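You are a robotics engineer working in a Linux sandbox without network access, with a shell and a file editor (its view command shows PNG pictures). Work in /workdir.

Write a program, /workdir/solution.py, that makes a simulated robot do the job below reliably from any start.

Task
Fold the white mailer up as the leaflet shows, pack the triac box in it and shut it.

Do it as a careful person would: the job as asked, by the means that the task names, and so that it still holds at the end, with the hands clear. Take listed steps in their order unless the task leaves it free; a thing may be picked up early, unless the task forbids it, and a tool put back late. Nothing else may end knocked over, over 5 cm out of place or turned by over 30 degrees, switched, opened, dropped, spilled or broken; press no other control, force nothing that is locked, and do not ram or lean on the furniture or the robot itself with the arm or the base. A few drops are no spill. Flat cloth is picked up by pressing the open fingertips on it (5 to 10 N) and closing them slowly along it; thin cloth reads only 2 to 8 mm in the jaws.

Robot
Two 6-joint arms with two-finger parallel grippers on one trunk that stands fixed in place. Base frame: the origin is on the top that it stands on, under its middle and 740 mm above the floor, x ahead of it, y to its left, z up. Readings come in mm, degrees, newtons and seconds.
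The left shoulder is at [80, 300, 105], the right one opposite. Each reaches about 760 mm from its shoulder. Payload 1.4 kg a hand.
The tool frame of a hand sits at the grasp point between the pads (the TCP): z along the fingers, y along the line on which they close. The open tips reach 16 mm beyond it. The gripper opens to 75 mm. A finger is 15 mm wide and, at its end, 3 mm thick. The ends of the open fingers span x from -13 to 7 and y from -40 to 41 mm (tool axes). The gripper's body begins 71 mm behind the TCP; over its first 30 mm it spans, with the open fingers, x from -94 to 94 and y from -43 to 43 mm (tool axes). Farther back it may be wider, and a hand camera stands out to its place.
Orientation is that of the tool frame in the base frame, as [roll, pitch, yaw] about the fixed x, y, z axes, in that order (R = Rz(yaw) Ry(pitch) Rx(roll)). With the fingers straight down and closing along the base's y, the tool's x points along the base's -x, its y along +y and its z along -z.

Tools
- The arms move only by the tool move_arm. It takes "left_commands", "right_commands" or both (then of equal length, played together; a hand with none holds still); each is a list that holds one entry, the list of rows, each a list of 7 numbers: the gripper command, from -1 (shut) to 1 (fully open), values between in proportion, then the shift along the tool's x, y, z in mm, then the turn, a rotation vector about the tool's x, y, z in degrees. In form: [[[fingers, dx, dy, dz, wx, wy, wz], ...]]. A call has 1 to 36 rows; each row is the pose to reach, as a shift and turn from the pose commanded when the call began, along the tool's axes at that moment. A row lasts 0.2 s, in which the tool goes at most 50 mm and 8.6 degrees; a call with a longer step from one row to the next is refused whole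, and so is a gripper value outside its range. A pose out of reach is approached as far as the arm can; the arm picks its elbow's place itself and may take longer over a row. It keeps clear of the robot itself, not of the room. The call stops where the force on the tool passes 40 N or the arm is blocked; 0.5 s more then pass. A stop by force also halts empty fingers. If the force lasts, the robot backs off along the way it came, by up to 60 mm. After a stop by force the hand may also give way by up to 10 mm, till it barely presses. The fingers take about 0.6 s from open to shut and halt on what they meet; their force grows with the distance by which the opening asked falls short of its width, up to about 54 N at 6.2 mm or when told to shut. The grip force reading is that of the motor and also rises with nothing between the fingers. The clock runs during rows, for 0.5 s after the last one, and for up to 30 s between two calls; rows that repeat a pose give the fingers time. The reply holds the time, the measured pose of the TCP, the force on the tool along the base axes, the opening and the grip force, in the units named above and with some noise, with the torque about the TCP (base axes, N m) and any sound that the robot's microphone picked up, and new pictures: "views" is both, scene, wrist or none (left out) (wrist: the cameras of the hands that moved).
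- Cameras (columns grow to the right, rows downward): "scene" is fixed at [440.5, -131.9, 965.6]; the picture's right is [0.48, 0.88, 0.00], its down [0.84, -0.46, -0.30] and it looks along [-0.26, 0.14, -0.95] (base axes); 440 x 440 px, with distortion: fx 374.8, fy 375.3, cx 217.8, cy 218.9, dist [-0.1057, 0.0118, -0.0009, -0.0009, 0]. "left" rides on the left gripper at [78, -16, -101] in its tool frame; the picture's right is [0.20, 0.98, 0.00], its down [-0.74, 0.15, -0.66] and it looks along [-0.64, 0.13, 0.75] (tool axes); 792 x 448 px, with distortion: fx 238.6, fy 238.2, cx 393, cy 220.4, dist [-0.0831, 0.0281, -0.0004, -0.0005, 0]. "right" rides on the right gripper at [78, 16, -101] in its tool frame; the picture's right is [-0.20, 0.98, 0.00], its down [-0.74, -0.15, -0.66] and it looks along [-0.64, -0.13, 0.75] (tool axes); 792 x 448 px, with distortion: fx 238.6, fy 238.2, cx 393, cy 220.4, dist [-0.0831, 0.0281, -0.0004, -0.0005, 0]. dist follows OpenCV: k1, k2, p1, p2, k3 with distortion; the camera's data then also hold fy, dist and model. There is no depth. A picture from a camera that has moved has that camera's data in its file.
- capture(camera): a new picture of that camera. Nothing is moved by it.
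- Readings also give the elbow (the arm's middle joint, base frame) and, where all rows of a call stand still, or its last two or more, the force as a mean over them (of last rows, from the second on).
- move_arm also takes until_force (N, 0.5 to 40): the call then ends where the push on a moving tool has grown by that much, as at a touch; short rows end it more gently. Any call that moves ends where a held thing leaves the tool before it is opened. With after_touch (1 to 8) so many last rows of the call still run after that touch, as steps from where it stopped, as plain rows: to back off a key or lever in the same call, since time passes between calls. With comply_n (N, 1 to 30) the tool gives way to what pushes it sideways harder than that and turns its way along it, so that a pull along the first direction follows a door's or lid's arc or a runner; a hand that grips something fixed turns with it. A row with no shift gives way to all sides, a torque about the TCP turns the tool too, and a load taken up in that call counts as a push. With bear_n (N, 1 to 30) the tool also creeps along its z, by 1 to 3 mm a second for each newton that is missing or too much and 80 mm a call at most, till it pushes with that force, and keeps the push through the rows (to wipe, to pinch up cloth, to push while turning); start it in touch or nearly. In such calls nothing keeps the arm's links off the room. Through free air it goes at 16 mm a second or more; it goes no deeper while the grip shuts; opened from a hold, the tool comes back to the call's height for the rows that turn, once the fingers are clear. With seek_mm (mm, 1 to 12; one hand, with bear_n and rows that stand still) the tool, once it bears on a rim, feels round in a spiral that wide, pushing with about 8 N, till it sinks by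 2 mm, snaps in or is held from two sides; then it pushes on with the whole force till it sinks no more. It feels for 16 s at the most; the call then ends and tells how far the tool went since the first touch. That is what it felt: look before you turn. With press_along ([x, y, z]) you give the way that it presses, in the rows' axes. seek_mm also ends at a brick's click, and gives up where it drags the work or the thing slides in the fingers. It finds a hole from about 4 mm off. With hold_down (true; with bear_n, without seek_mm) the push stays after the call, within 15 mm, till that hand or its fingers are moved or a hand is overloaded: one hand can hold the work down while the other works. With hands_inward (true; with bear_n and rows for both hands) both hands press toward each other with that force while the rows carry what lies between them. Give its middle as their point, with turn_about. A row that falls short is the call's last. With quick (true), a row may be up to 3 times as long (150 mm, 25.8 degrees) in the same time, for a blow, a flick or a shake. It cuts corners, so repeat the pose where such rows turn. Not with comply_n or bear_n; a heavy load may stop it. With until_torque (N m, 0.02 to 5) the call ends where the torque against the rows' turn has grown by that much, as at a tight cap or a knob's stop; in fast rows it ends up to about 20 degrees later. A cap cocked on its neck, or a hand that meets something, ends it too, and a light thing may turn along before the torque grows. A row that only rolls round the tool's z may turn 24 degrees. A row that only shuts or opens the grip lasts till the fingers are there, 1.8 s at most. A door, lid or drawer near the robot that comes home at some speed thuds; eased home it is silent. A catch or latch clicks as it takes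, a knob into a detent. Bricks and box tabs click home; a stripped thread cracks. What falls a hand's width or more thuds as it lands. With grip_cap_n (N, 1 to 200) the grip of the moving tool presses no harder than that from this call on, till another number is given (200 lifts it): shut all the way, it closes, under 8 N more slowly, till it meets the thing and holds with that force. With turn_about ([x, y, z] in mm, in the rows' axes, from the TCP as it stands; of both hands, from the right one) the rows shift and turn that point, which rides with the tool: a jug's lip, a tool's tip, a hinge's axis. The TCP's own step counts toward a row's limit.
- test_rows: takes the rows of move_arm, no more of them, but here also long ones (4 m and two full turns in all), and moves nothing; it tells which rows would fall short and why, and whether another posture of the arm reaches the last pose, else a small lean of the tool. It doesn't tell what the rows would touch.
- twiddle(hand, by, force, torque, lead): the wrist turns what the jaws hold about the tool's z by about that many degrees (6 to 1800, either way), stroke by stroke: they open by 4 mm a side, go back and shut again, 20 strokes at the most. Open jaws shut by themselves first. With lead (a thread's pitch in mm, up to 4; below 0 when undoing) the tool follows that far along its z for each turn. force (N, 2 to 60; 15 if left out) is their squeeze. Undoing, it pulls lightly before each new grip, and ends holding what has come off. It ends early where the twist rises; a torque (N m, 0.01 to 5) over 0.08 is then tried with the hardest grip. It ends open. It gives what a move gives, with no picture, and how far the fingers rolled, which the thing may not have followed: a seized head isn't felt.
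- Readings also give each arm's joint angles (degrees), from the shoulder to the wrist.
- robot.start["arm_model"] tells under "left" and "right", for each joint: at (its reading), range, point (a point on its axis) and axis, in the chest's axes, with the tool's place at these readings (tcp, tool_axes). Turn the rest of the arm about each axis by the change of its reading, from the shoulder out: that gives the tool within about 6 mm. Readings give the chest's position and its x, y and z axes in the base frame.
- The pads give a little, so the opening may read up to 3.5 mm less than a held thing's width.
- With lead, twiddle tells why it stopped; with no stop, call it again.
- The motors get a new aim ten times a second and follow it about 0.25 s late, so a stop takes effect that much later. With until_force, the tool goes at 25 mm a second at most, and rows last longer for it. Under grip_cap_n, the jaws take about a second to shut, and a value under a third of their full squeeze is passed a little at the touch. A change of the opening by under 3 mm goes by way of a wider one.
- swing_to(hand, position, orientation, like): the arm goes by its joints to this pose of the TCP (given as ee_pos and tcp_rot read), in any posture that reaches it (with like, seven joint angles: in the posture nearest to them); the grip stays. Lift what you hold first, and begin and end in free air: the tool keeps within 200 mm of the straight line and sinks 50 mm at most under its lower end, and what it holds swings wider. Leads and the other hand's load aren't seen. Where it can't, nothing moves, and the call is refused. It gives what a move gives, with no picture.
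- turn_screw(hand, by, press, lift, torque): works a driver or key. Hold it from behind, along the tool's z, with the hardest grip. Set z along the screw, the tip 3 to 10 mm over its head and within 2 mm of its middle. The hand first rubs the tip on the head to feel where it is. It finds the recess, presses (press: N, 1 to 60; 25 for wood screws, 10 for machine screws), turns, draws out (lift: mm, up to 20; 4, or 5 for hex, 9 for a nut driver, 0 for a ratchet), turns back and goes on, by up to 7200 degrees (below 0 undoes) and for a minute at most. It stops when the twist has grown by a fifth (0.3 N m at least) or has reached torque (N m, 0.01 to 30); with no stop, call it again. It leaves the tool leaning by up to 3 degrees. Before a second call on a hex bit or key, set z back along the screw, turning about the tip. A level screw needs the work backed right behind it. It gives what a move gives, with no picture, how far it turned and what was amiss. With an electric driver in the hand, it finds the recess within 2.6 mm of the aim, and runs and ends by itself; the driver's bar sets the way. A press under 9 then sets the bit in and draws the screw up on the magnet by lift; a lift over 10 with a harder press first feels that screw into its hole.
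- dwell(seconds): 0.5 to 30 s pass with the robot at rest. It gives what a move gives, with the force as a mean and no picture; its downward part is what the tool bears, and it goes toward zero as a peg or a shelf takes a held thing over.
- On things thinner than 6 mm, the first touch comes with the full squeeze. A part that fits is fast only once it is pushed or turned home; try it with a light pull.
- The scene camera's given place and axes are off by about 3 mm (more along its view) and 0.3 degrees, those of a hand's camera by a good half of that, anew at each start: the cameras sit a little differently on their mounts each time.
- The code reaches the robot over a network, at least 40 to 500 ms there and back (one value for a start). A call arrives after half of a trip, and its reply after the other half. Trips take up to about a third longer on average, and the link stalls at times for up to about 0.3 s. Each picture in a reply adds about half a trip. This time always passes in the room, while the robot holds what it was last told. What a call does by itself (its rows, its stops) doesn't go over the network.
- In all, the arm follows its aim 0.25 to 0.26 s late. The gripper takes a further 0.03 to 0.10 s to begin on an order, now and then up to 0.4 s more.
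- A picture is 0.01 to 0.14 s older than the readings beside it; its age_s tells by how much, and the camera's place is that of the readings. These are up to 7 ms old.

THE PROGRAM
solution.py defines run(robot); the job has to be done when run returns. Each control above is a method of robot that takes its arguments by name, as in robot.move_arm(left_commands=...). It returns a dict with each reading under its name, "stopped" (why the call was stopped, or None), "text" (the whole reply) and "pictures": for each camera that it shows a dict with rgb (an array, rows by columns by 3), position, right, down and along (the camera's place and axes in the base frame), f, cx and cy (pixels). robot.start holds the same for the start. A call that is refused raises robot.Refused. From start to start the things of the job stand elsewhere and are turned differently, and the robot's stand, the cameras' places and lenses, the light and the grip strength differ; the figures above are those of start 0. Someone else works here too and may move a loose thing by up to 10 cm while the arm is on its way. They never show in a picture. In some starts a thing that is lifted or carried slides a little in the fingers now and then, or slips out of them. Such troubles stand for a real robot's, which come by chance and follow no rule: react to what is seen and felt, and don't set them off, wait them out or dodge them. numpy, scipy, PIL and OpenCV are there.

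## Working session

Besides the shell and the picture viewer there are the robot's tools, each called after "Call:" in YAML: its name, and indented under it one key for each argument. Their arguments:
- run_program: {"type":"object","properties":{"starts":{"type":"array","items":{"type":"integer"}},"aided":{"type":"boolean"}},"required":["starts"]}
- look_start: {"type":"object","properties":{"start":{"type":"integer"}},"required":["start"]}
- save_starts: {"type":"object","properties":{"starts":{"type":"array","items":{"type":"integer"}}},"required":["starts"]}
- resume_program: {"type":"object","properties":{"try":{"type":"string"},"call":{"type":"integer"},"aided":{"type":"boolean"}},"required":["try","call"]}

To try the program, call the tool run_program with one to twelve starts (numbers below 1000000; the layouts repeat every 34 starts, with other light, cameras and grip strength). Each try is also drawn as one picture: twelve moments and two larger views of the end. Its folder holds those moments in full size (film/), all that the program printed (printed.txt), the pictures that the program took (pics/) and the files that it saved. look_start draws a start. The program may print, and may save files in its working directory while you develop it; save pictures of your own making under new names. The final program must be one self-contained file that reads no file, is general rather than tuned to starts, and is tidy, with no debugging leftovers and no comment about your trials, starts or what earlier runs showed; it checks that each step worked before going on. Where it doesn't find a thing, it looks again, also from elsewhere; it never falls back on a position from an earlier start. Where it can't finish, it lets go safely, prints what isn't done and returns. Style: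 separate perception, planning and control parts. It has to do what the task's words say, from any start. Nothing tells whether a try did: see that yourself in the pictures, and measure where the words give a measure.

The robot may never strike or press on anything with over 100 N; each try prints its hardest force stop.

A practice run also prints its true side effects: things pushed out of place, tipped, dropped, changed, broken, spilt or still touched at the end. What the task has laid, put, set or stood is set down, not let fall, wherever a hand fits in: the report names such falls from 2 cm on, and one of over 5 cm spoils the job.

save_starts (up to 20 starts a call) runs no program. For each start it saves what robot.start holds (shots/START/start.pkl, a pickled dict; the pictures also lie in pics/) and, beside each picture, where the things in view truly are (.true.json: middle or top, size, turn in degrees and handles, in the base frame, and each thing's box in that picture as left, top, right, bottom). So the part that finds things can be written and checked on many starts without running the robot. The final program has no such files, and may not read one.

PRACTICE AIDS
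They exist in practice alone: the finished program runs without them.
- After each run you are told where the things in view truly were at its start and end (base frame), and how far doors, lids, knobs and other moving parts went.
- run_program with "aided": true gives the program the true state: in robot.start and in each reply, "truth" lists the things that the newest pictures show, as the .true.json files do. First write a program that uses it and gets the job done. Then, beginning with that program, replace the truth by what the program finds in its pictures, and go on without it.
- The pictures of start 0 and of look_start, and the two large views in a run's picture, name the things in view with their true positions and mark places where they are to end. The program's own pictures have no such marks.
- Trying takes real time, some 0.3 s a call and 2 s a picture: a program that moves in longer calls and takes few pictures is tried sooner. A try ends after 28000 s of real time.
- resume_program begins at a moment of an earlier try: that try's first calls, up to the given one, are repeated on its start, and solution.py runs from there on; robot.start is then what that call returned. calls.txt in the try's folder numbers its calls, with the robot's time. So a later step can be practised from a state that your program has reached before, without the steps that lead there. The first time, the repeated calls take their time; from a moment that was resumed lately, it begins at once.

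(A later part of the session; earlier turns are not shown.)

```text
truly, at the end (base frame, mm): white mailer middle [259.0, 40.0, 2.0], turned -87.0 degrees; triac box middle [249.0, 42.0, 17.0], turned 93.0 degrees; white mailer inside top [263.0, 41.0, 3.0], turned -87.0 degrees; white mailer left wall top middle [254.0, 125.0, 49.0], turned to 94.5 degrees (shut 90.0, open 0.0); white mailer left outer wall middle [254.0, 129.0, 26.0], turned to 89.4 degrees (shut 90.0, open 0.0); white mailer left inner wall middle [254.0, 122.0, 26.0], turned to 84.6 degrees (shut 90.0, open 0.0); white mailer left lid wing middle [257.0, 114.0, 31.0], turned to 100.8 degrees (shut 90.0, open 0.0); white mailer right wall top middle [264.0, -45.0, 50.0], turned to 83.4 degrees (shut 90.0, open 0.0); white mailer right back ear middle [294.0, -43.0, 24.0], turned to 89.4 degrees (shut 90.0, open 0.0); white mailer right outer wall middle [264.0, -48.0, 26.0], turned to 89.4 degrees (shut 90.0, open 0.0); white mailer back wall middle [311.0, 43.0, 26.0], turned to 89.4 degrees (shut 90.0, open 0.0); white mailer lid middle [261.0, 40.0, 47.0], turned to 93.2 degrees (shut 90.0, open 0.0); white mailer right inner wall middle [264.0, -41.0, 27.0], turned to 95.7 degrees (shut 90.0, open 0.0); white mailer right lid wing middle [265.0, -33.0, 31.0], turned to 101.0 degrees (shut 90.0, open 0.0); white mailer tuck flap middle [211.0, 37.0, 25.0], turned to 86.0 degrees (shut 90.0, open 0.0); white mailer front wall middle [207.0, 37.0, 25.0], turned to 89.2 degrees (shut 90.0, open 0.0)
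truly, parts that move: white mailer right front ear turns from 90 (shut) to 0 (open) degrees: -0 at the start, -40 to 153.3 on the way, 89.4 at the end; white mailer right inner wall turns from 90 (shut) to 0 (open) degrees: 0 at the start, 0 to 109.2 on the way, 95.7 at the end; white mailer right wall top turns from 90 (shut) to 0 (open) degrees: 0 at the start, 0 to 98.8 on the way, 83.4 at the end; white mailer right outer wall turns from 90 (shut) to 0 (open) degrees: -0 at the start, -0 to 90.6 on the way, 89.4 at the end; white mailer front wall turns from 90 (shut) to 0 (open) degrees: 0 at the start, 0 to 149.5 on the way, 89.2 at the end; white mailer left front ear turns from 90 (shut) to 0 (open) degrees: -0 at the start, -40 to 155.6 on the way, 89.4 at the end; white mailer right back ear turns from 90 (shut) to 0 (open) degrees: 0 at the start, -23.5 to 152.4 on the way, 89.4 at the end; white mailer left inner wall turns from 90 (shut) to 0 (open) degrees: 0 at the start, 0 to 114.7 on the way, 84.6 at the end
The mailer is folded, packed and shut.

start 200: the program ran to its end; ended at 951 s after 429 calls; force stops 0; side effects: none; picture: runs/070_start200/film.png
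truly, at the start (base frame, mm): white mailer middle [205.0, -178.0, 2.0], turned 101.0 degrees; triac box middle [189.0, 181.0, 14.0], turned 1.0 degrees; white mailer inside top [201.0, -179.0, 3.0], turned 101.0 degrees; white mailer left front ear middle [298.0, -269.0, 2.0], turned to -0.0 degrees (shut 90.0, open 0.0); white mailer left inner wall middle [237.0, -342.0, 2.0], turned to 0.0 degrees (shut 90.0, open 0.0); white mailer left wall top middle [232.0, -316.0, 2.0], turned to -0.0 degrees (shut 90.0, open 0.0); white mailer left outer wall middle [226.0, -289.0, 2.0], turned to -0.0 degrees (shut 90.0, open 0.0); white mailer front wall middle [278.0, -164.0, 2.0], turned to 0.0 degrees (shut 90.0, open 0.0); white mailer left back ear middle [153.0, -298.0, 2.0], turned to 0.0 degrees (shut 90.0, open 0.0); white mailer right front ear middle [256.0, -59.0, 2.0], turned to -0.0 degrees (shut 90.0, open 0.0); white mailer back wall middle [130.0, -193.0, 2.0], turned to -0.0 degrees (shut 90.0, open 0.0); white mailer right outer wall middle [183.0, -68.0, 2.0], turned to -0.0 degrees (shut 90.0, open 0.0); white mailer left lid wing middle [75.0, -300.0, 2.0], turned to 0.0 degrees (shut 90.0, open 0.0); white mailer right wall top middle [177.0, -41.0, 2.0], turned to 0.0 degrees (shut 90.0, open 0.0); white mailer lid middle [58.0, -207.0, 2.0], turned to -0.0 degrees (shut 90.0, open 0.0); white mailer right back ear middle [111.0, -88.0, 2.0], turned to 0.0 degrees (shut 90.0, open 0.0)
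truly, at the end (base frame, mm): white mailer middle [257.0, 26.0, 2.0], turned -89.0 degrees; triac box middle [248.0, 32.0, 17.0], turned -90.0 degrees; white mailer inside top [261.0, 26.0, 3.0], turned -89.0 degrees; white mailer left wall top middle [256.0, 112.0, 50.0], turned to 81.8 degrees (shut 90.0, open 0.0); white mailer left outer wall middle [255.0, 115.0, 26.0], turned to 89.5 degrees (shut 90.0, open 0.0); white mailer left lid wing middle [256.0, 100.0, 30.0], turned to 100.8 degrees (shut 90.0, open 0.0); white mailer right wall top middle [259.0, -59.0, 50.0], turned to 83.9 degrees (shut 90.0, open 0.0); white mailer right back ear middle [288.0, -58.0, 24.0], turned to 89.4 degrees (shut 90.0, open 0.0); white mailer right outer wall middle [259.0, -62.0, 26.0], turned to 89.4 degrees (shut 90.0, open 0.0); white mailer right inner wall middle [259.0, -55.0, 27.0], turned to 95.2 degrees (shut 90.0, open 0.0); white mailer right lid wing middle [259.0, -48.0, 30.0], turned to 100.7 degrees (shut 90.0, open 0.0); white mailer back wall middle [308.0, 27.0, 26.0], turned to 91.2 degrees (shut 90.0, open 0.0); white mailer lid middle [258.0, 26.0, 47.0], turned to 91.4 degrees (shut 90.0, open 0.0); white mailer tuck flap middle [208.0, 25.0, 24.0], turned to 88.0 degrees (shut 90.0, open 0.0); white mailer front wall middle [205.0, 25.0, 25.0], turned to 88.9 degrees (shut 90.0, open 0.0)
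truly, parts that move: white mailer left front ear turns from 90 (shut) to 0 (open) degrees: -0 at the start, -29.6 to 155.9 on the way, 89.5 at the end; white mailer left inner wall turns from 90 (shut) to 0 (open) degrees: 0 at the start, 0 to 106.8 on the way, 97.3 at the end; white mailer left wall top turns from 90 (shut) to 0 (open) degrees: -0 at the start, -0 to 98.4 on the way, 81.8 at the end; white mailer left outer wall turns from 90 (shut) to 0 (open) degrees: -0 at the start, -0.2 to 90.6 on the way, 89.5 at the end; white mailer front wall turns from 90 (shut) to 0 (open) degrees: 0 at the start, 0 to 147.1 on the way, 88.9 at the end; white mailer left back ear turns from 90 (shut) to 0 (open) degrees: 0 at the start, -27.8 to 150 on the way, 89.4 at the end; white mailer right front ear turns from 90 (shut) to 0 (open) degrees: -0 at the start, -29.6 to 152.7 on the way, 89.4 at the end; white mailer back wall turns from 90 (shut) to 0 (open) degrees: -0 at the start, -0 to 147.8 on the way, 91.2 at the end
The mailer is folded, packed and shut.

start 202: the program ran to its end; ended at 947 s after 420 calls; force stops 0; side effects: none; picture: runs/070_start202/film.png
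truly, at the start (base frame, mm): white mailer middle [225.0, -141.0, 2.0], turned 108.0 degrees; triac box middle [188.0, 196.0, 14.0], turned 81.0 degrees; white mailer inside top [221.0, -142.0, 3.0], turned 108.0 degrees; white mailer left front ear middle [329.0, -219.0, 2.0], turned to -0.0 degrees (shut 90.0, open 0.0); white mailer left inner wall middle [278.0, -299.0, 2.0], turned to 0.0 degrees (shut 90.0, open 0.0); white mailer left wall top middle [270.0, -274.0, 2.0], turned to -0.0 degrees (shut 90.0, open 0.0); white mailer left outer wall middle [261.0, -248.0, 2.0], turned to -0.0 degrees (shut 90.0, open 0.0); white mailer front wall middle [297.0, -117.0, 2.0], turned to 0.0 degrees (shut 90.0, open 0.0); white mailer left back ear middle [189.0, -266.0, 2.0], turned to 0.0 degrees (shut 90.0, open 0.0); white mailer back wall middle [153.0, -165.0, 2.0], turned to -0.0 degrees (shut 90.0, open 0.0); white mailer left lid wing middle [112.0, -278.0, 2.0], turned to 0.0 degrees (shut 90.0, open 0.0); white mailer lid middle [83.0, -188.0, 2.0], turned to -0.0 degrees (shut 90.0, open 0.0); white mailer right inner wall middle [173.0, 17.0, 2.0], turned to 0.0 degrees (shut 90.0, open 0.0); white mailer tuck flap middle [17.0, -210.0, 2.0], turned to 0.0 degrees (shut 90.0, open 0.0)
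truly, at the end (base frame, mm): white mailer middle [255.0, 34.0, 2.0], turned -88.0 degrees; triac box middle [248.0, 35.0, 17.0], turned 92.0 degrees; white mailer inside top [259.0, 34.0, 3.0], turned -88.0 degrees; white mailer left wall top middle [252.0, 119.0, 49.0], turned to 94.2 degrees (shut 90.0, open 0.0); white mailer left outer wall middle [252.0, 122.0, 26.0], turned to 89.4 degrees (shut 90.0, open 0.0); white mailer left inner wall middle [252.0, 115.0, 26.0], turned to 84.9 degrees (shut 90.0, open 0.0); white mailer left lid wing middle [255.0, 108.0, 31.0], turned to 100.8 degrees (shut 90.0, open 0.0); white mailer right wall top middle [257.0, -51.0, 50.0], turned to 82.5 degrees (shut 90.0, open 0.0); white mailer right back ear middle [287.0, -50.0, 25.0], turned to 89.4 degrees (shut 90.0, open 0.0); white mailer right outer wall middle [257.0, -55.0, 26.0], turned to 89.4 degrees (shut 90.0, open 0.0); white mailer right inner wall middle [257.0, -48.0, 27.0], turned to 96.6 degrees (shut 90.0, open 0.0); white mailer back wall middle [307.0, 35.0, 26.0], turned to 88.7 degrees (shut 90.0, open 0.0); white mailer lid middle [257.0, 34.0, 47.0], turned to 93.8 degrees (shut 90.0, open 0.0); white mailer right lid wing middle [259.0, -40.0, 31.0], turned to 100.7 degrees (shut 90.0, open 0.0); white mailer tuck flap middle [207.0, 32.0, 25.0], turned to 85.3 degrees (shut 90.0, open 0.0); white mailer front wall middle [203.0, 32.0, 25.0], turned to 88.9 degrees (shut 90.0, open 0.0)
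truly, parts that move: white mailer left front ear turns from 90 (shut) to 0 (open) degrees: -0 at the start, -38.9 to 152.2 on the way, 89.4 at the end; white mailer left inner wall turns from 90 (shut) to 0 (open) degrees: 0 at the start, 0 to 109.6 on the way, 84.9 at the end; white mailer left wall top turns from 90 (shut) to 0 (open) degrees: -0 at the start, -0 to 98.6 on the way, 94.2 at the end; white mailer left outer wall turns from 90 (shut) to 0 (open) degrees: -0 at the start, -0.2 to 90.6 on the way, 89.4 at the end; white mailer front wall turns from 90 (shut) to 0 (open) degrees: 0 at the start, 0 to 149.2 on the way, 88.9 at the end; white mailer left back ear turns from 90 (shut) to 0 (open) degrees: 0 at the start, -38 to 149.7 on the way, 89.4 at the end; white mailer back wall turns from 90 (shut) to 0 (open) degrees: -0 at the start, -0 to 150.6 on the way, 88.7 at the end; white mailer left lid wing turns from 90 (shut) to 0 (open) degrees: 0 at the start, 0 to 172 on the way, 100.8 at the end
The mailer is folded, packed and shut.

start 203: the program ran to its end; ended at 1032 s after 421 calls; force stops 0; side effects: none; picture: runs/070_start203/film.png
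truly, at the start (base frame, mm): white mailer middle [252.0, -7.0, 2.0], turned 89.0 degrees; triac box middle [228.0, 252.0, 14.0], turned -118.0 degrees; white mailer inside top [248.0, -7.0, 3.0], turned 89.0 degrees; white mailer right inner wall middle [256.0, 159.0, 2.0], turned to 0.0 degrees (shut 90.0, open 0.0); white mailer left inner wall middle [248.0, -174.0, 2.0], turned to 0.0 degrees (shut 90.0, open 0.0); white mailer left front ear middle [324.0, -116.0, 2.0], turned to -0.0 degrees (shut 90.0, open 0.0); white mailer right front ear middle [329.0, 98.0, 2.0], turned to -0.0 degrees (shut 90.0, open 0.0); white mailer left wall top middle [249.0, -147.0, 2.0], turned to -0.0 degrees (shut 90.0, open 0.0); white mailer right wall top middle [256.0, 132.0, 2.0], turned to 0.0 degrees (shut 90.0, open 0.0); white mailer left outer wall middle [249.0, -120.0, 2.0], turned to -0.0 degrees (shut 90.0, open 0.0); white mailer right outer wall middle [255.0, 105.0, 2.0], turned to -0.0 degrees (shut 90.0, open 0.0); white mailer left back ear middle [175.0, -112.0, 2.0], turned to 0.0 degrees (shut 90.0, open 0.0); white mailer right back ear middle [181.0, 102.0, 2.0], turned to 0.0 degrees (shut 90.0, open 0.0); white mailer front wall middle [327.0, -9.0, 2.0], turned to 0.0 degrees (shut 90.0, open 0.0); white mailer right lid wing middle [104.0, 91.0, 2.0], turned to 0.0 degrees (shut 90.0, open 0.0); white mailer left lid wing middle [99.0, -98.0, 2.0], turned to 0.0 degrees (shut 90.0, open 0.0)
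truly, at the end (base frame, mm): white mailer middle [259.0, 30.0, 2.0], turned -87.0 degrees; triac box middle [250.0, 28.0, 17.0], turned -87.0 degrees; white mailer inside top [263.0, 30.0, 3.0], turned -87.0 degrees; white mailer left wall top middle [255.0, 115.0, 50.0], turned to 86.7 degrees (shut 90.0, open 0.0); white mailer left outer wall middle [255.0, 118.0, 26.0], turned to 89.4 degrees (shut 90.0, open 0.0); white mailer left inner wall middle [256.0, 111.0, 27.0], turned to 92.4 degrees (shut 90.0, open 0.0); white mailer left lid wing middle [256.0, 103.0, 31.0], turned to 101.0 degrees (shut 90.0, open 0.0); white mailer right wall top middle [264.0, -55.0, 50.0], turned to 81.1 degrees (shut 90.0, open 0.0); white mailer right back ear middle [292.0, -54.0, 24.0], turned to 89.4 degrees (shut 90.0, open 0.0); white mailer right outer wall middle [264.0, -59.0, 26.0], turned to 89.5 degrees (shut 90.0, open 0.0); white mailer right inner wall middle [263.0, -52.0, 27.0], turned to 97.9 degrees (shut 90.0, open 0.0); white mailer right lid wing middle [263.0, -44.0, 31.0], turned to 101.1 degrees (shut 90.0, open 0.0); white mailer back wall middle [310.0, 32.0, 26.0], turned to 91.1 degrees (shut 90.0, open 0.0); white mailer lid middle [260.0, 30.0, 47.0], turned to 91.5 degrees (shut 90.0, open 0.0); white mailer tuck flap middle [211.0, 27.0, 25.0], turned to 87.9 degrees (shut 90.0, open 0.0); white mailer front wall middle [208.0, 27.0, 25.0], turned to 88.9 degrees (shut 90.0, open 0.0)
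truly, parts that move: white mailer right inner wall turns from 90 (shut) to 0 (open) degrees: 0 at the start, 0 to 114.3 on the way, 97.9 at the end; white mailer left inner wall turns from 90 (shut) to 0 (open) degrees: 0 at the start, 0 to 114.5 on the way, 92.4 at the end; white mailer left front ear turns from 90 (shut) to 0 (open) degrees: -0 at the start, -31.4 to 155.6 on the way, 89.4 at the end; white mailer right front ear turns from 90 (shut) to 0 (open) degrees: -0 at the start, -31.4 to 152.2 on the way, 89.4 at the end; white mailer left wall top turns from 90 (shut) to 0 (open) degrees: -0 at the start, -0 to 98.6 on the way, 86.7 at the end; white mailer right wall top turns from 90 (shut) to 0 (open) degrees: 0 at the start, 0 to 98.5 on the way, 81.1 at the end; white mailer left outer wall turns from 90 (shut) to 0 (open) degrees: -0 at the start, -0.5 to 90.6 on the way, 89.4 at the end; white mailer right outer wall turns from 90 (shut) to 0 (open) degrees: -0 at the start, -0 to 90.6 on the way, 89.5 at the end
The mailer is folded, packed and shut.

start 235: the program ran to its end; ended at 1124 s after 477 calls; force stops 1, the hardest at 40 N; side effects: none; picture: runs/070_start235/film.png
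truly, at the start (base frame, mm): white mailer middle [150.0, 70.0, 2.0], turned -64.0 degrees; triac box middle [190.0, -247.0, 14.0], turned 129.0 degrees; white mailer inside top [154.0, 71.0, 3.0], turned -64.0 degrees; white mailer tuck flap middle [348.0, 165.0, 2.0], turned to 0.0 degrees (shut 90.0, open 0.0); white mailer left lid wing middle [245.0, 220.0, 2.0], turned to 0.0 degrees (shut 90.0, open 0.0); white mailer lid middle [285.0, 135.0, 2.0], turned to -0.0 degrees (shut 90.0, open 0.0); white mailer left back ear middle [170.0, 198.0, 2.0], turned to 0.0 degrees (shut 90.0, open 0.0); white mailer right lid wing middle [327.0, 51.0, 2.0], turned to 0.0 degrees (shut 90.0, open 0.0); white mailer back wall middle [218.0, 103.0, 2.0], turned to -0.0 degrees (shut 90.0, open 0.0); leaflet middle [546.0, -41.0, 133.0], turned -104.0 degrees; white mailer right inner wall middle [223.0, -80.0, 2.0], turned to 0.0 degrees (shut 90.0, open 0.0); white mailer right wall top middle [211.0, -56.0, 2.0], turned to 0.0 degrees (shut 90.0, open 0.0); white mailer right back ear middle [264.0, 6.0, 2.0], turned to 0.0 degrees (shut 90.0, open 0.0); white mailer left outer wall middle [101.0, 171.0, 2.0], turned to -0.0 degrees (shut 90.0, open 0.0); white mailer left wall top middle [89.0, 195.0, 2.0], turned to -0.0 degrees (shut 90.0, open 0.0); white mailer left inner wall middle [77.0, 219.0, 2.0], turned to 0.0 degrees (shut 90.0, open 0.0)
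truly, at the end (base frame, mm): white mailer middle [243.0, 37.0, 2.0], turned -90.0 degrees; triac box middle [237.0, 35.0, 17.0], turned -90.0 degrees; white mailer inside top [247.0, 37.0, 3.0], turned -90.0 degrees; white mailer left wall top middle [243.0, 122.0, 49.0], turned to 95.0 degrees (shut 90.0, open 0.0); white mailer left outer wall middle [243.0, 126.0, 26.0], turned to 89.4 degrees (shut 90.0, open 0.0); white mailer left inner wall middle [243.0, 119.0, 26.0], turned to 84.1 degrees (shut 90.0, open 0.0); white mailer left lid wing middle [244.0, 111.0, 31.0], turned to 100.8 degrees (shut 90.0, open 0.0); white mailer right wall top middle [242.0, -48.0, 50.0], turned to 81.7 degrees (shut 90.0, open 0.0); white mailer right back ear middle [272.0, -48.0, 24.0], turned to 89.4 degrees (shut 90.0, open 0.0); white mailer right outer wall middle [242.0, -51.0, 26.0], turned to 89.5 degrees (shut 90.0, open 0.0); white mailer right inner wall middle [242.0, -44.0, 27.0], turned to 97.4 degrees (shut 90.0, open 0.0); white mailer right lid wing middle [244.0, -37.0, 31.0], turned to 100.8 degrees (shut 90.0, open 0.0); white mailer back wall middle [294.0, 37.0, 26.0], turned to 89.9 degrees (shut 90.0, open 0.0); white mailer lid middle [244.0, 37.0, 47.0], turned to 92.6 degrees (shut 90.0, open 0.0); white mailer tuck flap middle [194.0, 37.0, 25.0], turned to 86.7 degrees (shut 90.0, open 0.0); white mailer front wall middle [191.0, 37.0, 25.0], turned to 88.9 degrees (shut 90.0, open 0.0)
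truly, parts that move: white mailer tuck flap turns from 90 (shut) to 0 (open) degrees: 0 at the start, 0 to 130.5 on the way, 86.7 at the end; white mailer left lid wing turns from 90 (shut) to 0 (open) degrees: 0 at the start, 0 to 172 on the way, 100.8 at the end; white mailer lid turns from 90 (shut) to 0 (open) degrees: -0 at the start, -12.2 to 92.9 on the way, 92.6 at the end; white mailer left back ear turns from 90 (shut) to 0 (open) degrees: 0 at the start, -27.7 to 152.4 on the way, 89.4 at the end; white mailer right lid wing turns from 90 (shut) to 0 (open) degrees: 0 at the start, 0 to 172 on the way, 100.8 at the end; white mailer back wall turns from 90 (shut) to 0 (open) degrees: -0 at the start, -0 to 147.5 on the way, 89.9 at the end; white mailer right inner wall turns from 90 (shut) to 0 (open) degrees: 0 at the start, 0 to 110.2 on the way, 97.4 at the end; white mailer right wall top turns from 90 (shut) to 0 (open) degrees: 0 at the start, 0 to 98.6 on the way, 81.7 at the end
Setback at 'raise the back wall': stopped in row 3 (left hand): the force on the tool passed its limit at 40 N (the readings are from after the stop); the commanded pose is now the measured one
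The mailer is folded, packed and shut.

start 269: the program ran to its end; ended at 1263 s after 470 calls; force stops 0; side effects: none; picture: runs/070_start269/film.png
truly, at the start (base frame, mm): white mailer middle [150.0, 70.0, 2.0], turned -64.0 degrees; triac box middle [190.0, -247.0, 14.0], turned 129.0 degrees; white mailer inside top [154.0, 71.0, 3.0], turned -64.0 degrees; white mailer tuck flap middle [348.0, 165.0, 2.0], turned to 0.0 degrees (shut 90.0, open 0.0); white mailer left lid wing middle [245.0, 220.0, 2.0], turned to 0.0 degrees (shut 90.0, open 0.0); white mailer lid middle [285.0, 135.0, 2.0], turned to -0.0 degrees (shut 90.0, open 0.0); white mailer left back ear middle [170.0, 198.0, 2.0], turned to 0.0 degrees (shut 90.0, open 0.0); white mailer right lid wing middle [327.0, 51.0, 2.0], turned to 0.0 degrees (shut 90.0, open 0.0); white mailer back wall middle [218.0, 103.0, 2.0], turned to -0.0 degrees (shut 90.0, open 0.0); leaflet middle [546.0, -41.0, 133.0], turned -104.0 degrees; white mailer right inner wall middle [223.0, -80.0, 2.0], turned to 0.0 degrees (shut 90.0, open 0.0); white mailer right wall top middle [211.0, -56.0, 2.0], turned to 0.0 degrees (shut 90.0, open 0.0); white mailer right back ear middle [264.0, 6.0, 2.0], turned to 0.0 degrees (shut 90.0, open 0.0); white mailer left outer wall middle [101.0, 171.0, 2.0], turned to -0.0 degrees (shut 90.0, open 0.0); white mailer left wall top middle [89.0, 195.0, 2.0], turned to -0.0 degrees (shut 90.0, open 0.0); white mailer left inner wall middle [77.0, 219.0, 2.0], turned to 0.0 degrees (shut 90.0, open 0.0)
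truly, at the end (base frame, mm): white mailer middle [248.0, 37.0, 2.0], turned -87.0 degrees; triac box middle [241.0, 40.0, 17.0], turned -88.0 degrees; white mailer inside top [252.0, 37.0, 3.0], turned -87.0 degrees; white mailer left wall top middle [243.0, 122.0, 50.0], turned to 78.1 degrees (shut 90.0, open 0.0); white mailer left outer wall middle [243.0, 125.0, 26.0], turned to 89.5 degrees (shut 90.0, open 0.0); white mailer left inner wall middle [244.0, 118.0, 28.0], turned to 100.9 degrees (shut 90.0, open 0.0); white mailer left lid wing middle [244.0, 111.0, 31.0], turned to 101.2 degrees (shut 90.0, open 0.0); white mailer right wall top middle [253.0, -48.0, 50.0], turned to 80.8 degrees (shut 90.0, open 0.0); white mailer right back ear middle [282.0, -46.0, 24.0], turned to 89.4 degrees (shut 90.0, open 0.0); white mailer right outer wall middle [253.0, -51.0, 26.0], turned to 89.5 degrees (shut 90.0, open 0.0); white mailer right inner wall middle [253.0, -44.0, 27.0], turned to 98.2 degrees (shut 90.0, open 0.0); white mailer right lid wing middle [253.0, -37.0, 31.0], turned to 101.2 degrees (shut 90.0, open 0.0); white mailer back wall middle [299.0, 40.0, 26.0], turned to 90.9 degrees (shut 90.0, open 0.0); white mailer lid middle [249.0, 37.0, 47.0], turned to 91.6 degrees (shut 90.0, open 0.0); white mailer tuck flap middle [200.0, 34.0, 25.0], turned to 87.7 degrees (shut 90.0, open 0.0); white mailer front wall middle [196.0, 34.0, 25.0], turned to 89.0 degrees (shut 90.0, open 0.0)
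truly, parts that move: white mailer tuck flap turns from 90 (shut) to 0 (open) degrees: 0 at the start, 0 to 119.1 on the way, 87.7 at the end; white mailer left lid wing turns from 90 (shut) to 0 (open) degrees: 0 at the start, 0 to 172 on the way, 101.2 at the end; white mailer lid turns from 90 (shut) to 0 (open) degrees: -0 at the start, -13.8 to 91.8 on the way, 91.6 at the end; white mailer left back ear turns from 90 (shut) to 0 (open) degrees: 0 at the start, -20.8 to 152 on the way, 89.4 at the end; white mailer right lid wing turns from 90 (shut) to 0 (open) degrees: 0 at the start, 0 to 172 on the way, 101.2 at the end; white mailer back wall turns from 90 (shut) to 0 (open) degrees: -0 at the start, -0 to 145.2 on the way, 90.9 at the end; white mailer right inner wall turns from 90 (shut) to 0 (open) degrees: 0 at the start, 0 to 114 on the way, 98.2 at the end; white mailer right wall top turns from 90 (shut) to 0 (open) degrees: 0 at the start, 0 to 98.3 on the way, 80.8 at the end
The mailer is folded, packed and shut.

start 227: the program ran to its end; ended at 975 s after 437 calls; force stops 0; side effects: none; picture: runs/070_start227/film.png
truly, at the start (base frame, mm): white mailer middle [207.0, -138.0, 2.0], turned 116.0 degrees; triac box middle [145.0, 111.0, 14.0], turned -137.0 degrees; white mailer inside top [204.0, -140.0, 3.0], turned 116.0 degrees; white mailer left inner wall middle [280.0, -287.0, 2.0], turned to 0.0 degrees (shut 90.0, open 0.0); white mailer left front ear middle [321.0, -202.0, 2.0], turned to -0.0 degrees (shut 90.0, open 0.0); white mailer left wall top middle [268.0, -264.0, 2.0], turned to -0.0 degrees (shut 90.0, open 0.0); white mailer left outer wall middle [256.0, -239.0, 2.0], turned to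 -0.0 degrees (shut 90.0, open 0.0); white mailer left back ear middle [187.0, -266.0, 2.0], turned to 0.0 degrees (shut 90.0, open 0.0); white mailer front wall middle [275.0, -105.0, 2.0], turned to 0.0 degrees (shut 90.0, open 0.0); white mailer left lid wing middle [113.0, -288.0, 2.0], turned to 0.0 degrees (shut 90.0, open 0.0); white mailer back wall middle [139.0, -171.0, 2.0], turned to -0.0 degrees (shut 90.0, open 0.0); white mailer lid middle [73.0, -203.0, 2.0], turned to -0.0 degrees (shut 90.0, open 0.0); white mailer right outer wall middle [158.0, -37.0, 2.0], turned to -0.0 degrees (shut 90.0, open 0.0); white mailer right back ear middle [94.0, -74.0, 2.0], turned to 0.0 degrees (shut 90.0, open 0.0); white mailer tuck flap middle [10.0, -234.0, 2.0], turned to 0.0 degrees (shut 90.0, open 0.0)
truly, at the end (base frame, mm): white mailer middle [244.0, 27.0, 2.0], turned -87.0 degrees; triac box middle [234.0, 31.0, 17.0], turned 93.0 degrees; white mailer inside top [248.0, 27.0, 3.0], turned -87.0 degrees; white mailer left wall top middle [239.0, 112.0, 50.0], turned to 79.5 degrees (shut 90.0, open 0.0); white mailer left outer wall middle [239.0, 116.0, 26.0], turned to 89.5 degrees (shut 90.0, open 0.0); white mailer left lid wing middle [241.0, 101.0, 31.0], turned to 100.8 degrees (shut 90.0, open 0.0); white mailer right wall top middle [248.0, -58.0, 50.0], turned to 78.6 degrees (shut 90.0, open 0.0); white mailer right back ear middle [277.0, -56.0, 24.0], turned to 89.4 degrees (shut 90.0, open 0.0); white mailer right outer wall middle [248.0, -61.0, 26.0], turned to 89.5 degrees (shut 90.0, open 0.0); white mailer right inner wall middle [248.0, -54.0, 28.0], turned to 100.4 degrees (shut 90.0, open 0.0); white mailer right lid wing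 middle [248.0, -46.0, 31.0], turned to 101.0 degrees (shut 90.0, open 0.0); white mailer back wall middle [295.0, 30.0, 26.0], turned to 89.9 degrees (shut 90.0, open 0.0); white mailer lid middle [245.0, 27.0, 47.0], turned to 92.6 degrees (shut 90.0, open 0.0); white mailer tuck flap middle [195.0, 25.0, 25.0], turned to 86.6 degrees (shut 90.0, open 0.0); white mailer front wall middle [192.0, 25.0, 25.0], turned to 88.9 degrees (shut 90.0, open 0.0)
truly, parts that move: white mailer left inner wall turns from 90 (shut) to 0 (open) degrees: 0 at the start, 0 to 116 on the way, 99.5 at the end; white mailer left front ear turns from 90 (shut) to 0 (open) degrees: -0 at the start, -43.1 to 155.5 on the way, 89.4 at the end; white mailer left wall top turns from 90 (shut) to 0 (open) degrees: -0 at the start, -0 to 98.5 on the way, 79.5 at the end; white mailer left outer wall turns from 90 (shut) to 0 (open) degrees: -0 at the start, -0.3 to 90.6 on the way, 89.5 at the end; white mailer left back ear turns from 90 (shut) to 0 (open) degrees: 0 at the start, -71.5 to 149.1 on the way, 89.4 at the end; white mailer front wall turns from 90 (shut) to 0 (open) degrees: 0 at the start, 0 to 150.5 on the way, 88.9 at the end; white mailer left lid wing turns from 90 (shut) to 0 (open) degrees: 0 at the start, 0 to 172 on the way, 100.8 at the end; white mailer back wall turns from 90 (shut) to 0 (open) degrees: -0 at the start, -0 to 160.3 on the way, 89.9 at the end
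Setback at 'raise the back wall': the mailer is not where it should be
The mailer is folded, packed and shut.
```

```bash
cd /workdir; grep -n "    def pry_lid" -A52 src/p5_job.py; sed -n '30,100p' runs/070_start235/calls.txt | awk '{printf "%s:%s:%s ",$1,$2,substr($4,1,4)}'; echo; ls runs/070_start235/pics/*.png | awk -F/ '{print $NF}' | head -50 | tr '\n' ' '
```

```text
345:    def pry_lid(self, push):
346-        """The upright finger lifts the flap's end by friction, then leans to wedge under it and bends the lid up."""
347-        before = pry_key(0, 8, gap=12)
348-        self.approach(RIGHT, moved(before, 25 * Z))
349-        self.go(RIGHT, moved(before, 6 * Z), before._replace(force=-2 * Z), step=8, hold=1)
350-        self.go(RIGHT, *(pry_key(0, 8, force, -2) for force in (2, push)), step=5, hold=1)
351-        self.expect(RIGHT, "back", 4, 5)
352-        self.expect(RIGHT, "lid", 4, 6)
353-        for lean in (8, 20, 35, 48):
354-            self.go(RIGHT, pry_key(7, lean, push, 0.6), step=5, turn=5, hold=1)
355-        self.go(RIGHT, *(pry_key(angle, 48, 4.5, 1) for angle in (14, 20, 26, 32)), step=8, hold=15)
356-        self.go(RIGHT, pry_key(22, 48), pry_key(20, 48, gap=25))
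357-        self.tracker.loosen(3, 2, 3)
358-
359-    def get_under_flap(self):
360-        """Pry at the lid till it stays far enough off the table for the shut fingers."""
361-        pushes = [6, 6, 7, 7, 8, 8]
362-        while flap_gap(self.angles(RIGHT)) < 9:
363-            if not pushes:
364-                raise Setback("the lid cannot be pried up")
365-            self.pry_lid(pushes.pop(0))
366-            self.approach(RIGHT, Key(across(53), (262, BY_FLAP.y, 40), width=0))
367-        self.approach(RIGHT, Key(across(53), (262, BY_FLAP.y, 20), width=0))
368-        self.go(RIGHT, *(Key(across(53), (x, BY_FLAP.y, 3)) for x in (258, 225)), step=12, hold=1)
369-
370-    def get_under_wing(self):
371-        self.approach(RIGHT, Key(across(57), (205, BY_WING.y, 30), width=0))
372-        self.go(RIGHT, *(Key(across(57), (x, BY_WING.y, -22)) for x in (205, 172)), step=12, hold=1)
373-
374-    def lever_back_wall(self):
375-        """Lever it up by the wing that overhangs the table, or else by the flap."""
376-        lever, get_under = (BY_WING, self.get_under_wing) if self.edge < np.inf else (BY_FLAP, self.get_under_flap)
377-        get_under()
378-        self.expect(RIGHT, "back", 50, 15)
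379-        self.go(RIGHT, *(lid_lever_key(lever, angle, 1.8) for angle in (10, 25, 42, 60, 76, 90, 105)), step=14, hold=10)
380-        self.go(RIGHT, *(lid_lever_key(lever, angle, 0) for angle in (90, 70, 50, 38)), Key(across(62), (140, 60, 45)))
381-        self.tracker.loosen(1.5, 1.5, 3)
382-        self.look(LEFT)
383-
384-    def raise_back_wall(self):
385-        self.quarter = 90
386-        if self.angle("back") < 20:
387-            self.slide_blank()
388-            self.survey(2)
389-        holding = across(49)
390-        for extra in (0, 2, 4):
391-            if self.measure(LEFT, "back") >= 82:
392-                break
393-            self.approach(LEFT, Key(holding, (30, 0, 50), width=0))
394-            self.hold_floor(LEFT, holding, 30, 0, 19)
395-            if self.angle("back") < 38:
396-                self.lever_back_wall()
397-            else:
30:71.2:move 31:71.4:capt 32:74.6:move 33:74.8:capt 34:77.0:move 35:79.3:move 36:82.6:move 37:84.3:move 38:85.8:move 39:87.5:move 40:91.5:move 41:91.7:capt 42:94.8:move 43:102.8:move 44:107.4:move 45:109.1:move 46:113.1:move 47:113.3:capt 48:118.2:move 49:123.0:move 50:123.1:capt 51:130.9:move 52:131.0:capt 53:135.4:move 54:142.1:move 55:142.3:capt 56:146.4:move 57:146.6:capt 58:150.0:move 59:152.7:move 60:152.9:capt 61:154.6:move 62:156.9:move 63:158.9:move 64:159.1:capt 65:161.3:move 66:164.2:move 67:166.3:move 68:167.8:move 69:169.5:move 70:171.0:move 71:177.0:move 72:178.1:move 73:178.9:move 74:180.6:move 75:182.2:move 76:184.9:move 77:185.8:swin 78:186.6:move 79:188.3:move 80:191.0:move 81:191.9:swin 82:196.4:move 83:196.6:capt 84:201.4:move 85:208.1:move 86:208.2:capt 87:215.2:move 88:219.8:move 89:220.0:capt 90:227.6:move 91:227.8:capt 92:232.2:move 93:236.9:move 94:237.0:capt 95:245.2:move 96:245.4:capt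 97:250.3:move 98:253.0:move 99:253.2:capt 100:255.0:move 
000_left.png 000_right.png 000_scene.png 001_scene.png 002_scene.png 005_left.png 008_left.png 010_left.png 013_left.png 017_right.png 020_right.png 022_right.png 025_right.png 027_scene.png 029_right.png 032_right.png 039_right.png 042_right.png 053_left.png 061_left.png 065_left.png 068_left.png 072_right.png 074_right.png 078_left.png 083_right.png 105_left.png 110_right.png 114_left.png 116_left.png 120_right.png 123_right.png 126_left.png 131_right.png 135_left.png 157_left.png 161_left.png 164_left.png 167_right.png 177_right.png 198_left.png 202_right.png 211_right.png 213_left.png 215_right.png 221_left.png 224_left.png 231_left.png 233_left.png 237_left.png 
```

View /workdir/runs/070_start235/film.png

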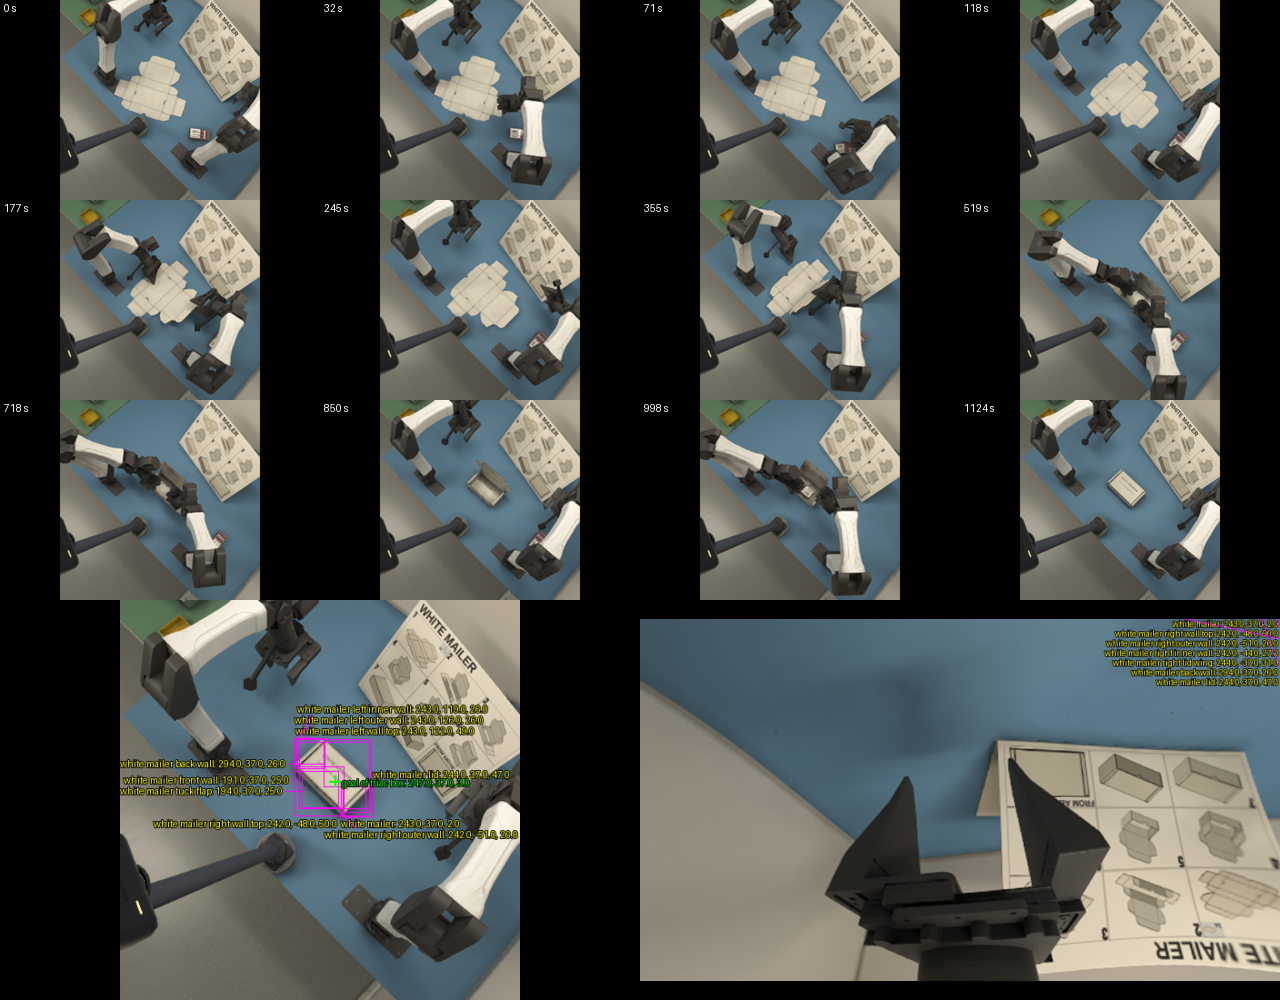

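```bash
cd /workdir; grep -n "    def hold_floor" -A32 src/p5_job.py; sed -n '93,125p' src/p4_control.py; cp solution.py bak/solution_070.py; cat > solution.py <<'E'
def run(robot):
    for k in ('clock','stopped','left_ee_pos','left_force','right_ee_pos','right_force'):
        print(k, robot.start.get(k))
E
```

```text
313:    def hold_floor(self, side, turn, x, y, force):
314-        self.go(side, Key(turn, (x, y, 30), width=0), Key(turn, (x, y, 8)), step=14)
315-        self.go(side, Key(turn, (x, y, 1), -force * Z), step=12, hold=1)
316-
317-    def push_wall_over(self, wall):
318-        """Push a long wall far over, harder where it lags, with the fingertips kept below its rim."""
319-        start, extra, outward = self.angle(wall.name), 0, 0.4
320-        if start > 30:
321-            self.go(wall.side, wall_key(wall, start - 20), step=12)
322-        for angle in np.linspace(start, 140, int((140 - start) / 17) + 2):
323-            force = min(0.6 + 0.14 * (angle - start) + 1.2 * (start < 30), 6.1) + extra
324-            self.go(wall.side, wall_key(wall, angle, force, outward), step=8, hold=1)
325-            reached, radius = wall_contact(self.tip(wall.side))
326-            extra = np.clip(extra + 0.12 * (angle - reached), -2, 5)
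327-            outward = np.clip(outward + 0.12 * (wall.radius - radius), -1.5, 1.5)
328-        self.expect(wall.side, wall.name, 80, 15)
329-        self.go(wall.side, wall_press_key(wall, 138, 9), step=5, hold=1)
330-
331-    def crease_wall(self, wall, extra):
332-        """Press the wall far over for a while, so that it springs back no farther than upright."""
333-        self.go(wall.side, wall_press_key(wall, 143, 0.7 * wall.press), step=5, hold=2)
334-        for force in wall.press + extra + np.array([0, 2, 4]):
335-            self.go(wall.side, wall_press_key(wall, 148, force), step=5, hold=3)
336-            if wall_contact(self.tip(wall.side))[0] > 145:
337-                break
338-        self.expect(wall.side, wall.name, 86, 15)
339-        for side in SIDES:
340-            self.expect(side, wall.name + " ear", -18, 12)
341-        self.arms.wait(20)
342-        self.go(wall.side, *(wall_key(wall, angle, inset=3) for angle in (140, 130, 110, 90, 75)))
343-        self.tracker.loosen(9, 4, 3)
344-
345-    def pry_lid(self, push):
            length = max(np.linalg.norm(tool[:3, 3] - last[:3, 3]) / step, np.linalg.norm(turn_between(last, tool)) / turn)
            shares = np.linspace(0, 1, int(length) + 2)[1:]
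            rows += [(blend(last, tool, share), last_width + share * (width - last_width)) for share in shares]
            last, last_width = tool, width
        rows += rows[-1:] * hold
        other = self.command[-side], self.opening[-side]
        for first in range(0, len(rows), 36):
            stopped = self.send(side, rows[first:first + 36], options)
            if stopped:
                slip = re.search(rf"row (\d+).*{HAND[side]}.*held thing", stopped)
                if carrying or not slip or not slips:
                    raise Setback(stopped)
                self.play(-side, [other], step=12, carrying=True)
                return self.play(side, rows[first + int(slip[1]) - 1:], step, turn, slips=slips - 1, **options)

    def send(self, side, rows, options):
        start = self.command[side]
        commands = [[float(np.clip(2 * width / FULLY_OPEN - 1, -1, 1)), *apply(invert(start), tool[:3, 3]).tolist(),
                     *turn_between(start, tool).tolist()] for tool, width in rows]
        self.reply = self.robot.move_arm(**{HAND[side] + "_commands": [commands]}, **options)
        self.command[side], self.opening[side] = rows[-1]
        self.clicks += len(re.findall(r"heard.*click", self.reply["text"]))
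        stopped = self.reply["stopped"]
        short = re.search(r"out of reach.*?row (\d+).*?(?:short by ([\d.]+) mm.*)?$", self.reply["text"], re.MULTILINE)
        if stopped:
            self.command, self.adrift = {halted: self.told(halted) for halted in SIDES}, set(SIDES)
        elif short:
            (reached, _), (asked, self.opening[side]) = ([(start, 0)] + rows)[int(short[1]) - 1:][:2]
            length = np.linalg.norm(asked[:3, 3] - reached[:3, 3]) + 1e-9
            self.command[side] = blend(asked, reached, min(float(short[2] or 0) / length, 1))
            self.adrift.add(side)
            raise OutOfReach(short[0])
        return stopped
```

Call:
resume_program:
  try: "070_start235"
  call: 70

```text
start 235: the program ran to its end; ended at 171 s after 0 calls; force stops 0; side effects: mailer is still touched; mailer flap is still touched; picture: runs/071_start235/film.png
truly, at the start (base frame, mm): white mailer middle [150.0, 70.0, 2.0], turned -64.0 degrees; triac box middle [190.0, -247.0, 14.0], turned 129.0 degrees; white mailer inside top [154.0, 71.0, 3.0], turned -64.0 degrees; white mailer tuck flap middle [348.0, 165.0, 2.0], turned to 0.0 degrees (shut 90.0, open 0.0); white mailer left lid wing middle [245.0, 220.0, 2.0], turned to 0.0 degrees (shut 90.0, open 0.0); white mailer lid middle [285.0, 135.0, 2.0], turned to -0.0 degrees (shut 90.0, open 0.0); white mailer left back ear middle [170.0, 198.0, 2.0], turned to 0.0 degrees (shut 90.0, open 0.0); white mailer right lid wing middle [327.0, 51.0, 2.0], turned to 0.0 degrees (shut 90.0, open 0.0); white mailer back wall middle [218.0, 103.0, 2.0], turned to -0.0 degrees (shut 90.0, open 0.0); leaflet middle [546.0, -41.0, 133.0], turned -104.0 degrees; white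 mailer right inner wall middle [223.0, -80.0, 2.0], turned to 0.0 degrees (shut 90.0, open 0.0); white mailer right wall top middle [211.0, -56.0, 2.0], turned to 0.0 degrees (shut 90.0, open 0.0); white mailer right back ear middle [264.0, 6.0, 2.0], turned to 0.0 degrees (shut 90.0, open 0.0); white mailer left outer wall middle [101.0, 171.0, 2.0], turned to -0.0 degrees (shut 90.0, open 0.0); white mailer left wall top middle [89.0, 195.0, 2.0], turned to -0.0 degrees (shut 90.0, open 0.0); white mailer left inner wall middle [77.0, 219.0, 2.0], turned to 0.0 degrees (shut 90.0, open 0.0)
truly, at the end (base frame, mm): white mailer middle [220.0, 72.0, 2.0], turned 179.0 degrees; triac box middle [230.0, -337.0, 14.0], turned -180.0 degrees; white mailer inside top [220.0, 68.0, 3.0], turned 179.0 degrees; white mailer front wall middle [221.0, 147.0, 2.0], turned to 0.1 degrees (shut 90.0, open 0.0); white mailer tuck flap middle [216.0, -146.0, 21.0], turned to 0.5 degrees (shut 90.0, open 0.0); white mailer lid middle [217.0, -77.0, 11.0], turned to 4.5 degrees (shut 90.0, open 0.0); white mailer left lid wing middle [311.0, -80.0, 11.0], turned to 0.0 degrees (shut 90.0, open 0.0); white mailer right front ear middle [114.0, 148.0, 2.0], turned to 0.1 degrees (shut 90.0, open 0.0); white mailer left front ear middle [328.0, 144.0, 2.0], turned to 0.0 degrees (shut 90.0, open 0.0); white mailer right outer wall middle [107.0, 74.0, 2.0], turned to 0.1 degrees (shut 90.0, open 0.0); white mailer back wall middle [218.0, -3.0, 3.0], turned to 3.2 degrees (shut 90.0, open 0.0); white mailer left outer wall middle [332.0, 70.0, 2.0], turned to 0.0 degrees (shut 90.0, open 0.0); white mailer right wall top middle [80.0, 75.0, 2.0], turned to 0.0 degrees (shut 90.0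, open 0.0); white mailer left wall top middle [360.0, 70.0, 2.0], turned to 0.0 degrees (shut 90.0, open 0.0); white mailer right lid wing middle [123.0, -76.0, 11.0], turned to 0.1 degrees (shut 90.0, open 0.0); white mailer right back ear middle [111.0, 0.0, 3.0], turned to 0.1 degrees (shut 90.0, open 0.0)
truly, parts that move: white mailer tuck flap turns from 90 (shut) to 0 (open) degrees: 0 at the start, 0 to 0.5 on the way, 0.5 at the end; white mailer left lid wing turns from 90 (shut) to 0 (open) degrees: 0 at the start, 0 to 0 on the way, 0 at the end; white mailer lid turns from 90 (shut) to 0 (open) degrees: -0 at the start, -0 to 4.5 on the way, 4.5 at the end; white mailer left back ear turns from 90 (shut) to 0 (open) degrees: 0 at the start, 0 to 0 on the way, 0 at the end; white mailer right lid wing turns from 90 (shut) to 0 (open) degrees: 0 at the start, 0 to 0.1 on the way, 0.1 at the end; white mailer back wall turns from 90 (shut) to 0 (open) degrees: -0 at the start, -0 to 3.8 on the way, 3.2 at the end; white mailer right inner wall turns from 90 (shut) to 0 (open) degrees: 0 at the start, 0 to 0 on the way, -0 at the end; white mailer right wall top turns from 90 (shut) to 0 (open) degrees: 0 at the start, 0 to 0 on the way, 0 at the end
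clock 171.0
stopped None
left_ee_pos [223.6, 121.4, 6.8]
left_force [0.4, 4.3, 25.5]
right_ee_pos [250.0, -156.8, 62.5]
right_force [-0.2, -6.9, 1.2]
```

Call:
resume_program:
  try: "070_start235"
  call: 73

```text
start 235: the program ran to its end; ended at 179 s after 0 calls; force stops 1, the hardest at 40 N; side effects: none; picture: runs/072_start235/film.png
truly, at the start (base frame, mm): white mailer middle [150.0, 70.0, 2.0], turned -64.0 degrees; triac box middle [190.0, -247.0, 14.0], turned 129.0 degrees; white mailer inside top [154.0, 71.0, 3.0], turned -64.0 degrees; white mailer tuck flap middle [348.0, 165.0, 2.0], turned to 0.0 degrees (shut 90.0, open 0.0); white mailer left lid wing middle [245.0, 220.0, 2.0], turned to 0.0 degrees (shut 90.0, open 0.0); white mailer lid middle [285.0, 135.0, 2.0], turned to -0.0 degrees (shut 90.0, open 0.0); white mailer left back ear middle [170.0, 198.0, 2.0], turned to 0.0 degrees (shut 90.0, open 0.0); white mailer right lid wing middle [327.0, 51.0, 2.0], turned to 0.0 degrees (shut 90.0, open 0.0); white mailer back wall middle [218.0, 103.0, 2.0], turned to -0.0 degrees (shut 90.0, open 0.0); leaflet middle [546.0, -41.0, 133.0], turned -104.0 degrees; white mailer right inner wall middle [223.0, -80.0, 2.0], turned to 0.0 degrees (shut 90.0, open 0.0); white mailer right wall top middle [211.0, -56.0, 2.0], turned to 0.0 degrees (shut 90.0, open 0.0); white mailer right back ear middle [264.0, 6.0, 2.0], turned to 0.0 degrees (shut 90.0, open 0.0); white mailer left outer wall middle [101.0, 171.0, 2.0], turned to -0.0 degrees (shut 90.0, open 0.0); white mailer left wall top middle [89.0, 195.0, 2.0], turned to -0.0 degrees (shut 90.0, open 0.0); white mailer left inner wall middle [77.0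, 219.0, 2.0], turned to 0.0 degrees (shut 90.0, open 0.0)
truly, at the end (base frame, mm): white mailer middle [220.0, 72.0, 2.0], turned 179.0 degrees; triac box middle [230.0, -337.0, 14.0], turned -180.0 degrees; white mailer inside top [220.0, 68.0, 3.0], turned 179.0 degrees; white mailer front wall middle [221.0, 147.0, 2.0], turned to 0.5 degrees (shut 90.0, open 0.0); white mailer right front ear middle [114.0, 148.0, 2.0], turned to 0.1 degrees (shut 90.0, open 0.0); white mailer left front ear middle [328.0, 144.0, 2.0], turned to 0.0 degrees (shut 90.0, open 0.0); white mailer right outer wall middle [107.0, 74.0, 2.0], turned to 0.1 degrees (shut 90.0, open 0.0); white mailer tuck flap middle [216.0, -147.0, 12.0], turned to 0.6 degrees (shut 90.0, open 0.0); white mailer back wall middle [218.0, -4.0, 2.0], turned to 0.0 degrees (shut 90.0, open 0.0); white mailer left outer wall middle [332.0, 70.0, 2.0], turned to 0.0 degrees (shut 90.0, open 0.0); white mailer lid middle [217.0, -77.0, 6.0], turned to 4.8 degrees (shut 90.0, open 0.0); white mailer right wall top middle [80.0, 74.0, 2.0], turned to -0.0 degrees (shut 90.0, open 0.0); white mailer left lid wing middle [311.0, -80.0, 6.0], turned to 0.0 degrees (shut 90.0, open 0.0); white mailer left wall top middle [360.0, 70.0, 2.0], turned to -0.0 degrees (shut 90.0, open 0.0); white mailer right back ear middle [111.0, 0.0, 2.0], turned to 0.2 degrees (shut 90.0, open 0.0); white mailer left back ear middle [325.0, -4.0, 2.0], turned to 0.1 degrees (shut 90.0, open 0.0)
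truly, parts that move: white mailer tuck flap turns from 90 (shut) to 0 (open) degrees: 0 at the start, 0 to 4.8 on the way, 0.6 at the end; white mailer left lid wing turns from 90 (shut) to 0 (open) degrees: 0 at the start, 0 to 0 on the way, 0 at the end; white mailer lid turns from 90 (shut) to 0 (open) degrees: -0 at the start, -0 to 20.3 on the way, 4.8 at the end; white mailer left back ear turns from 90 (shut) to 0 (open) degrees: 0 at the start, 0 to 0.1 on the way, 0.1 at the end; white mailer right lid wing turns from 90 (shut) to 0 (open) degrees: 0 at the start, 0 to 0.1 on the way, 0.1 at the end; white mailer back wall turns from 90 (shut) to 0 (open) degrees: -0 at the start, -0 to 14.9 on the way, 0 at the end; white mailer right inner wall turns from 90 (shut) to 0 (open) degrees: 0 at the start, 0 to 0 on the way, 0 at the end; white mailer right wall top turns from 90 (shut) to 0 (open) degrees: 0 at the start, 0 to 0 on the way, -0 at the end
clock 178.9
stopped None
left_ee_pos [223.0, 119.1, 12.0]
left_force [0.5, -0.2, 1.3]
right_ee_pos [250.8, -133.6, 133.5]
right_force [-0.1, -0.3, -0.4]
```

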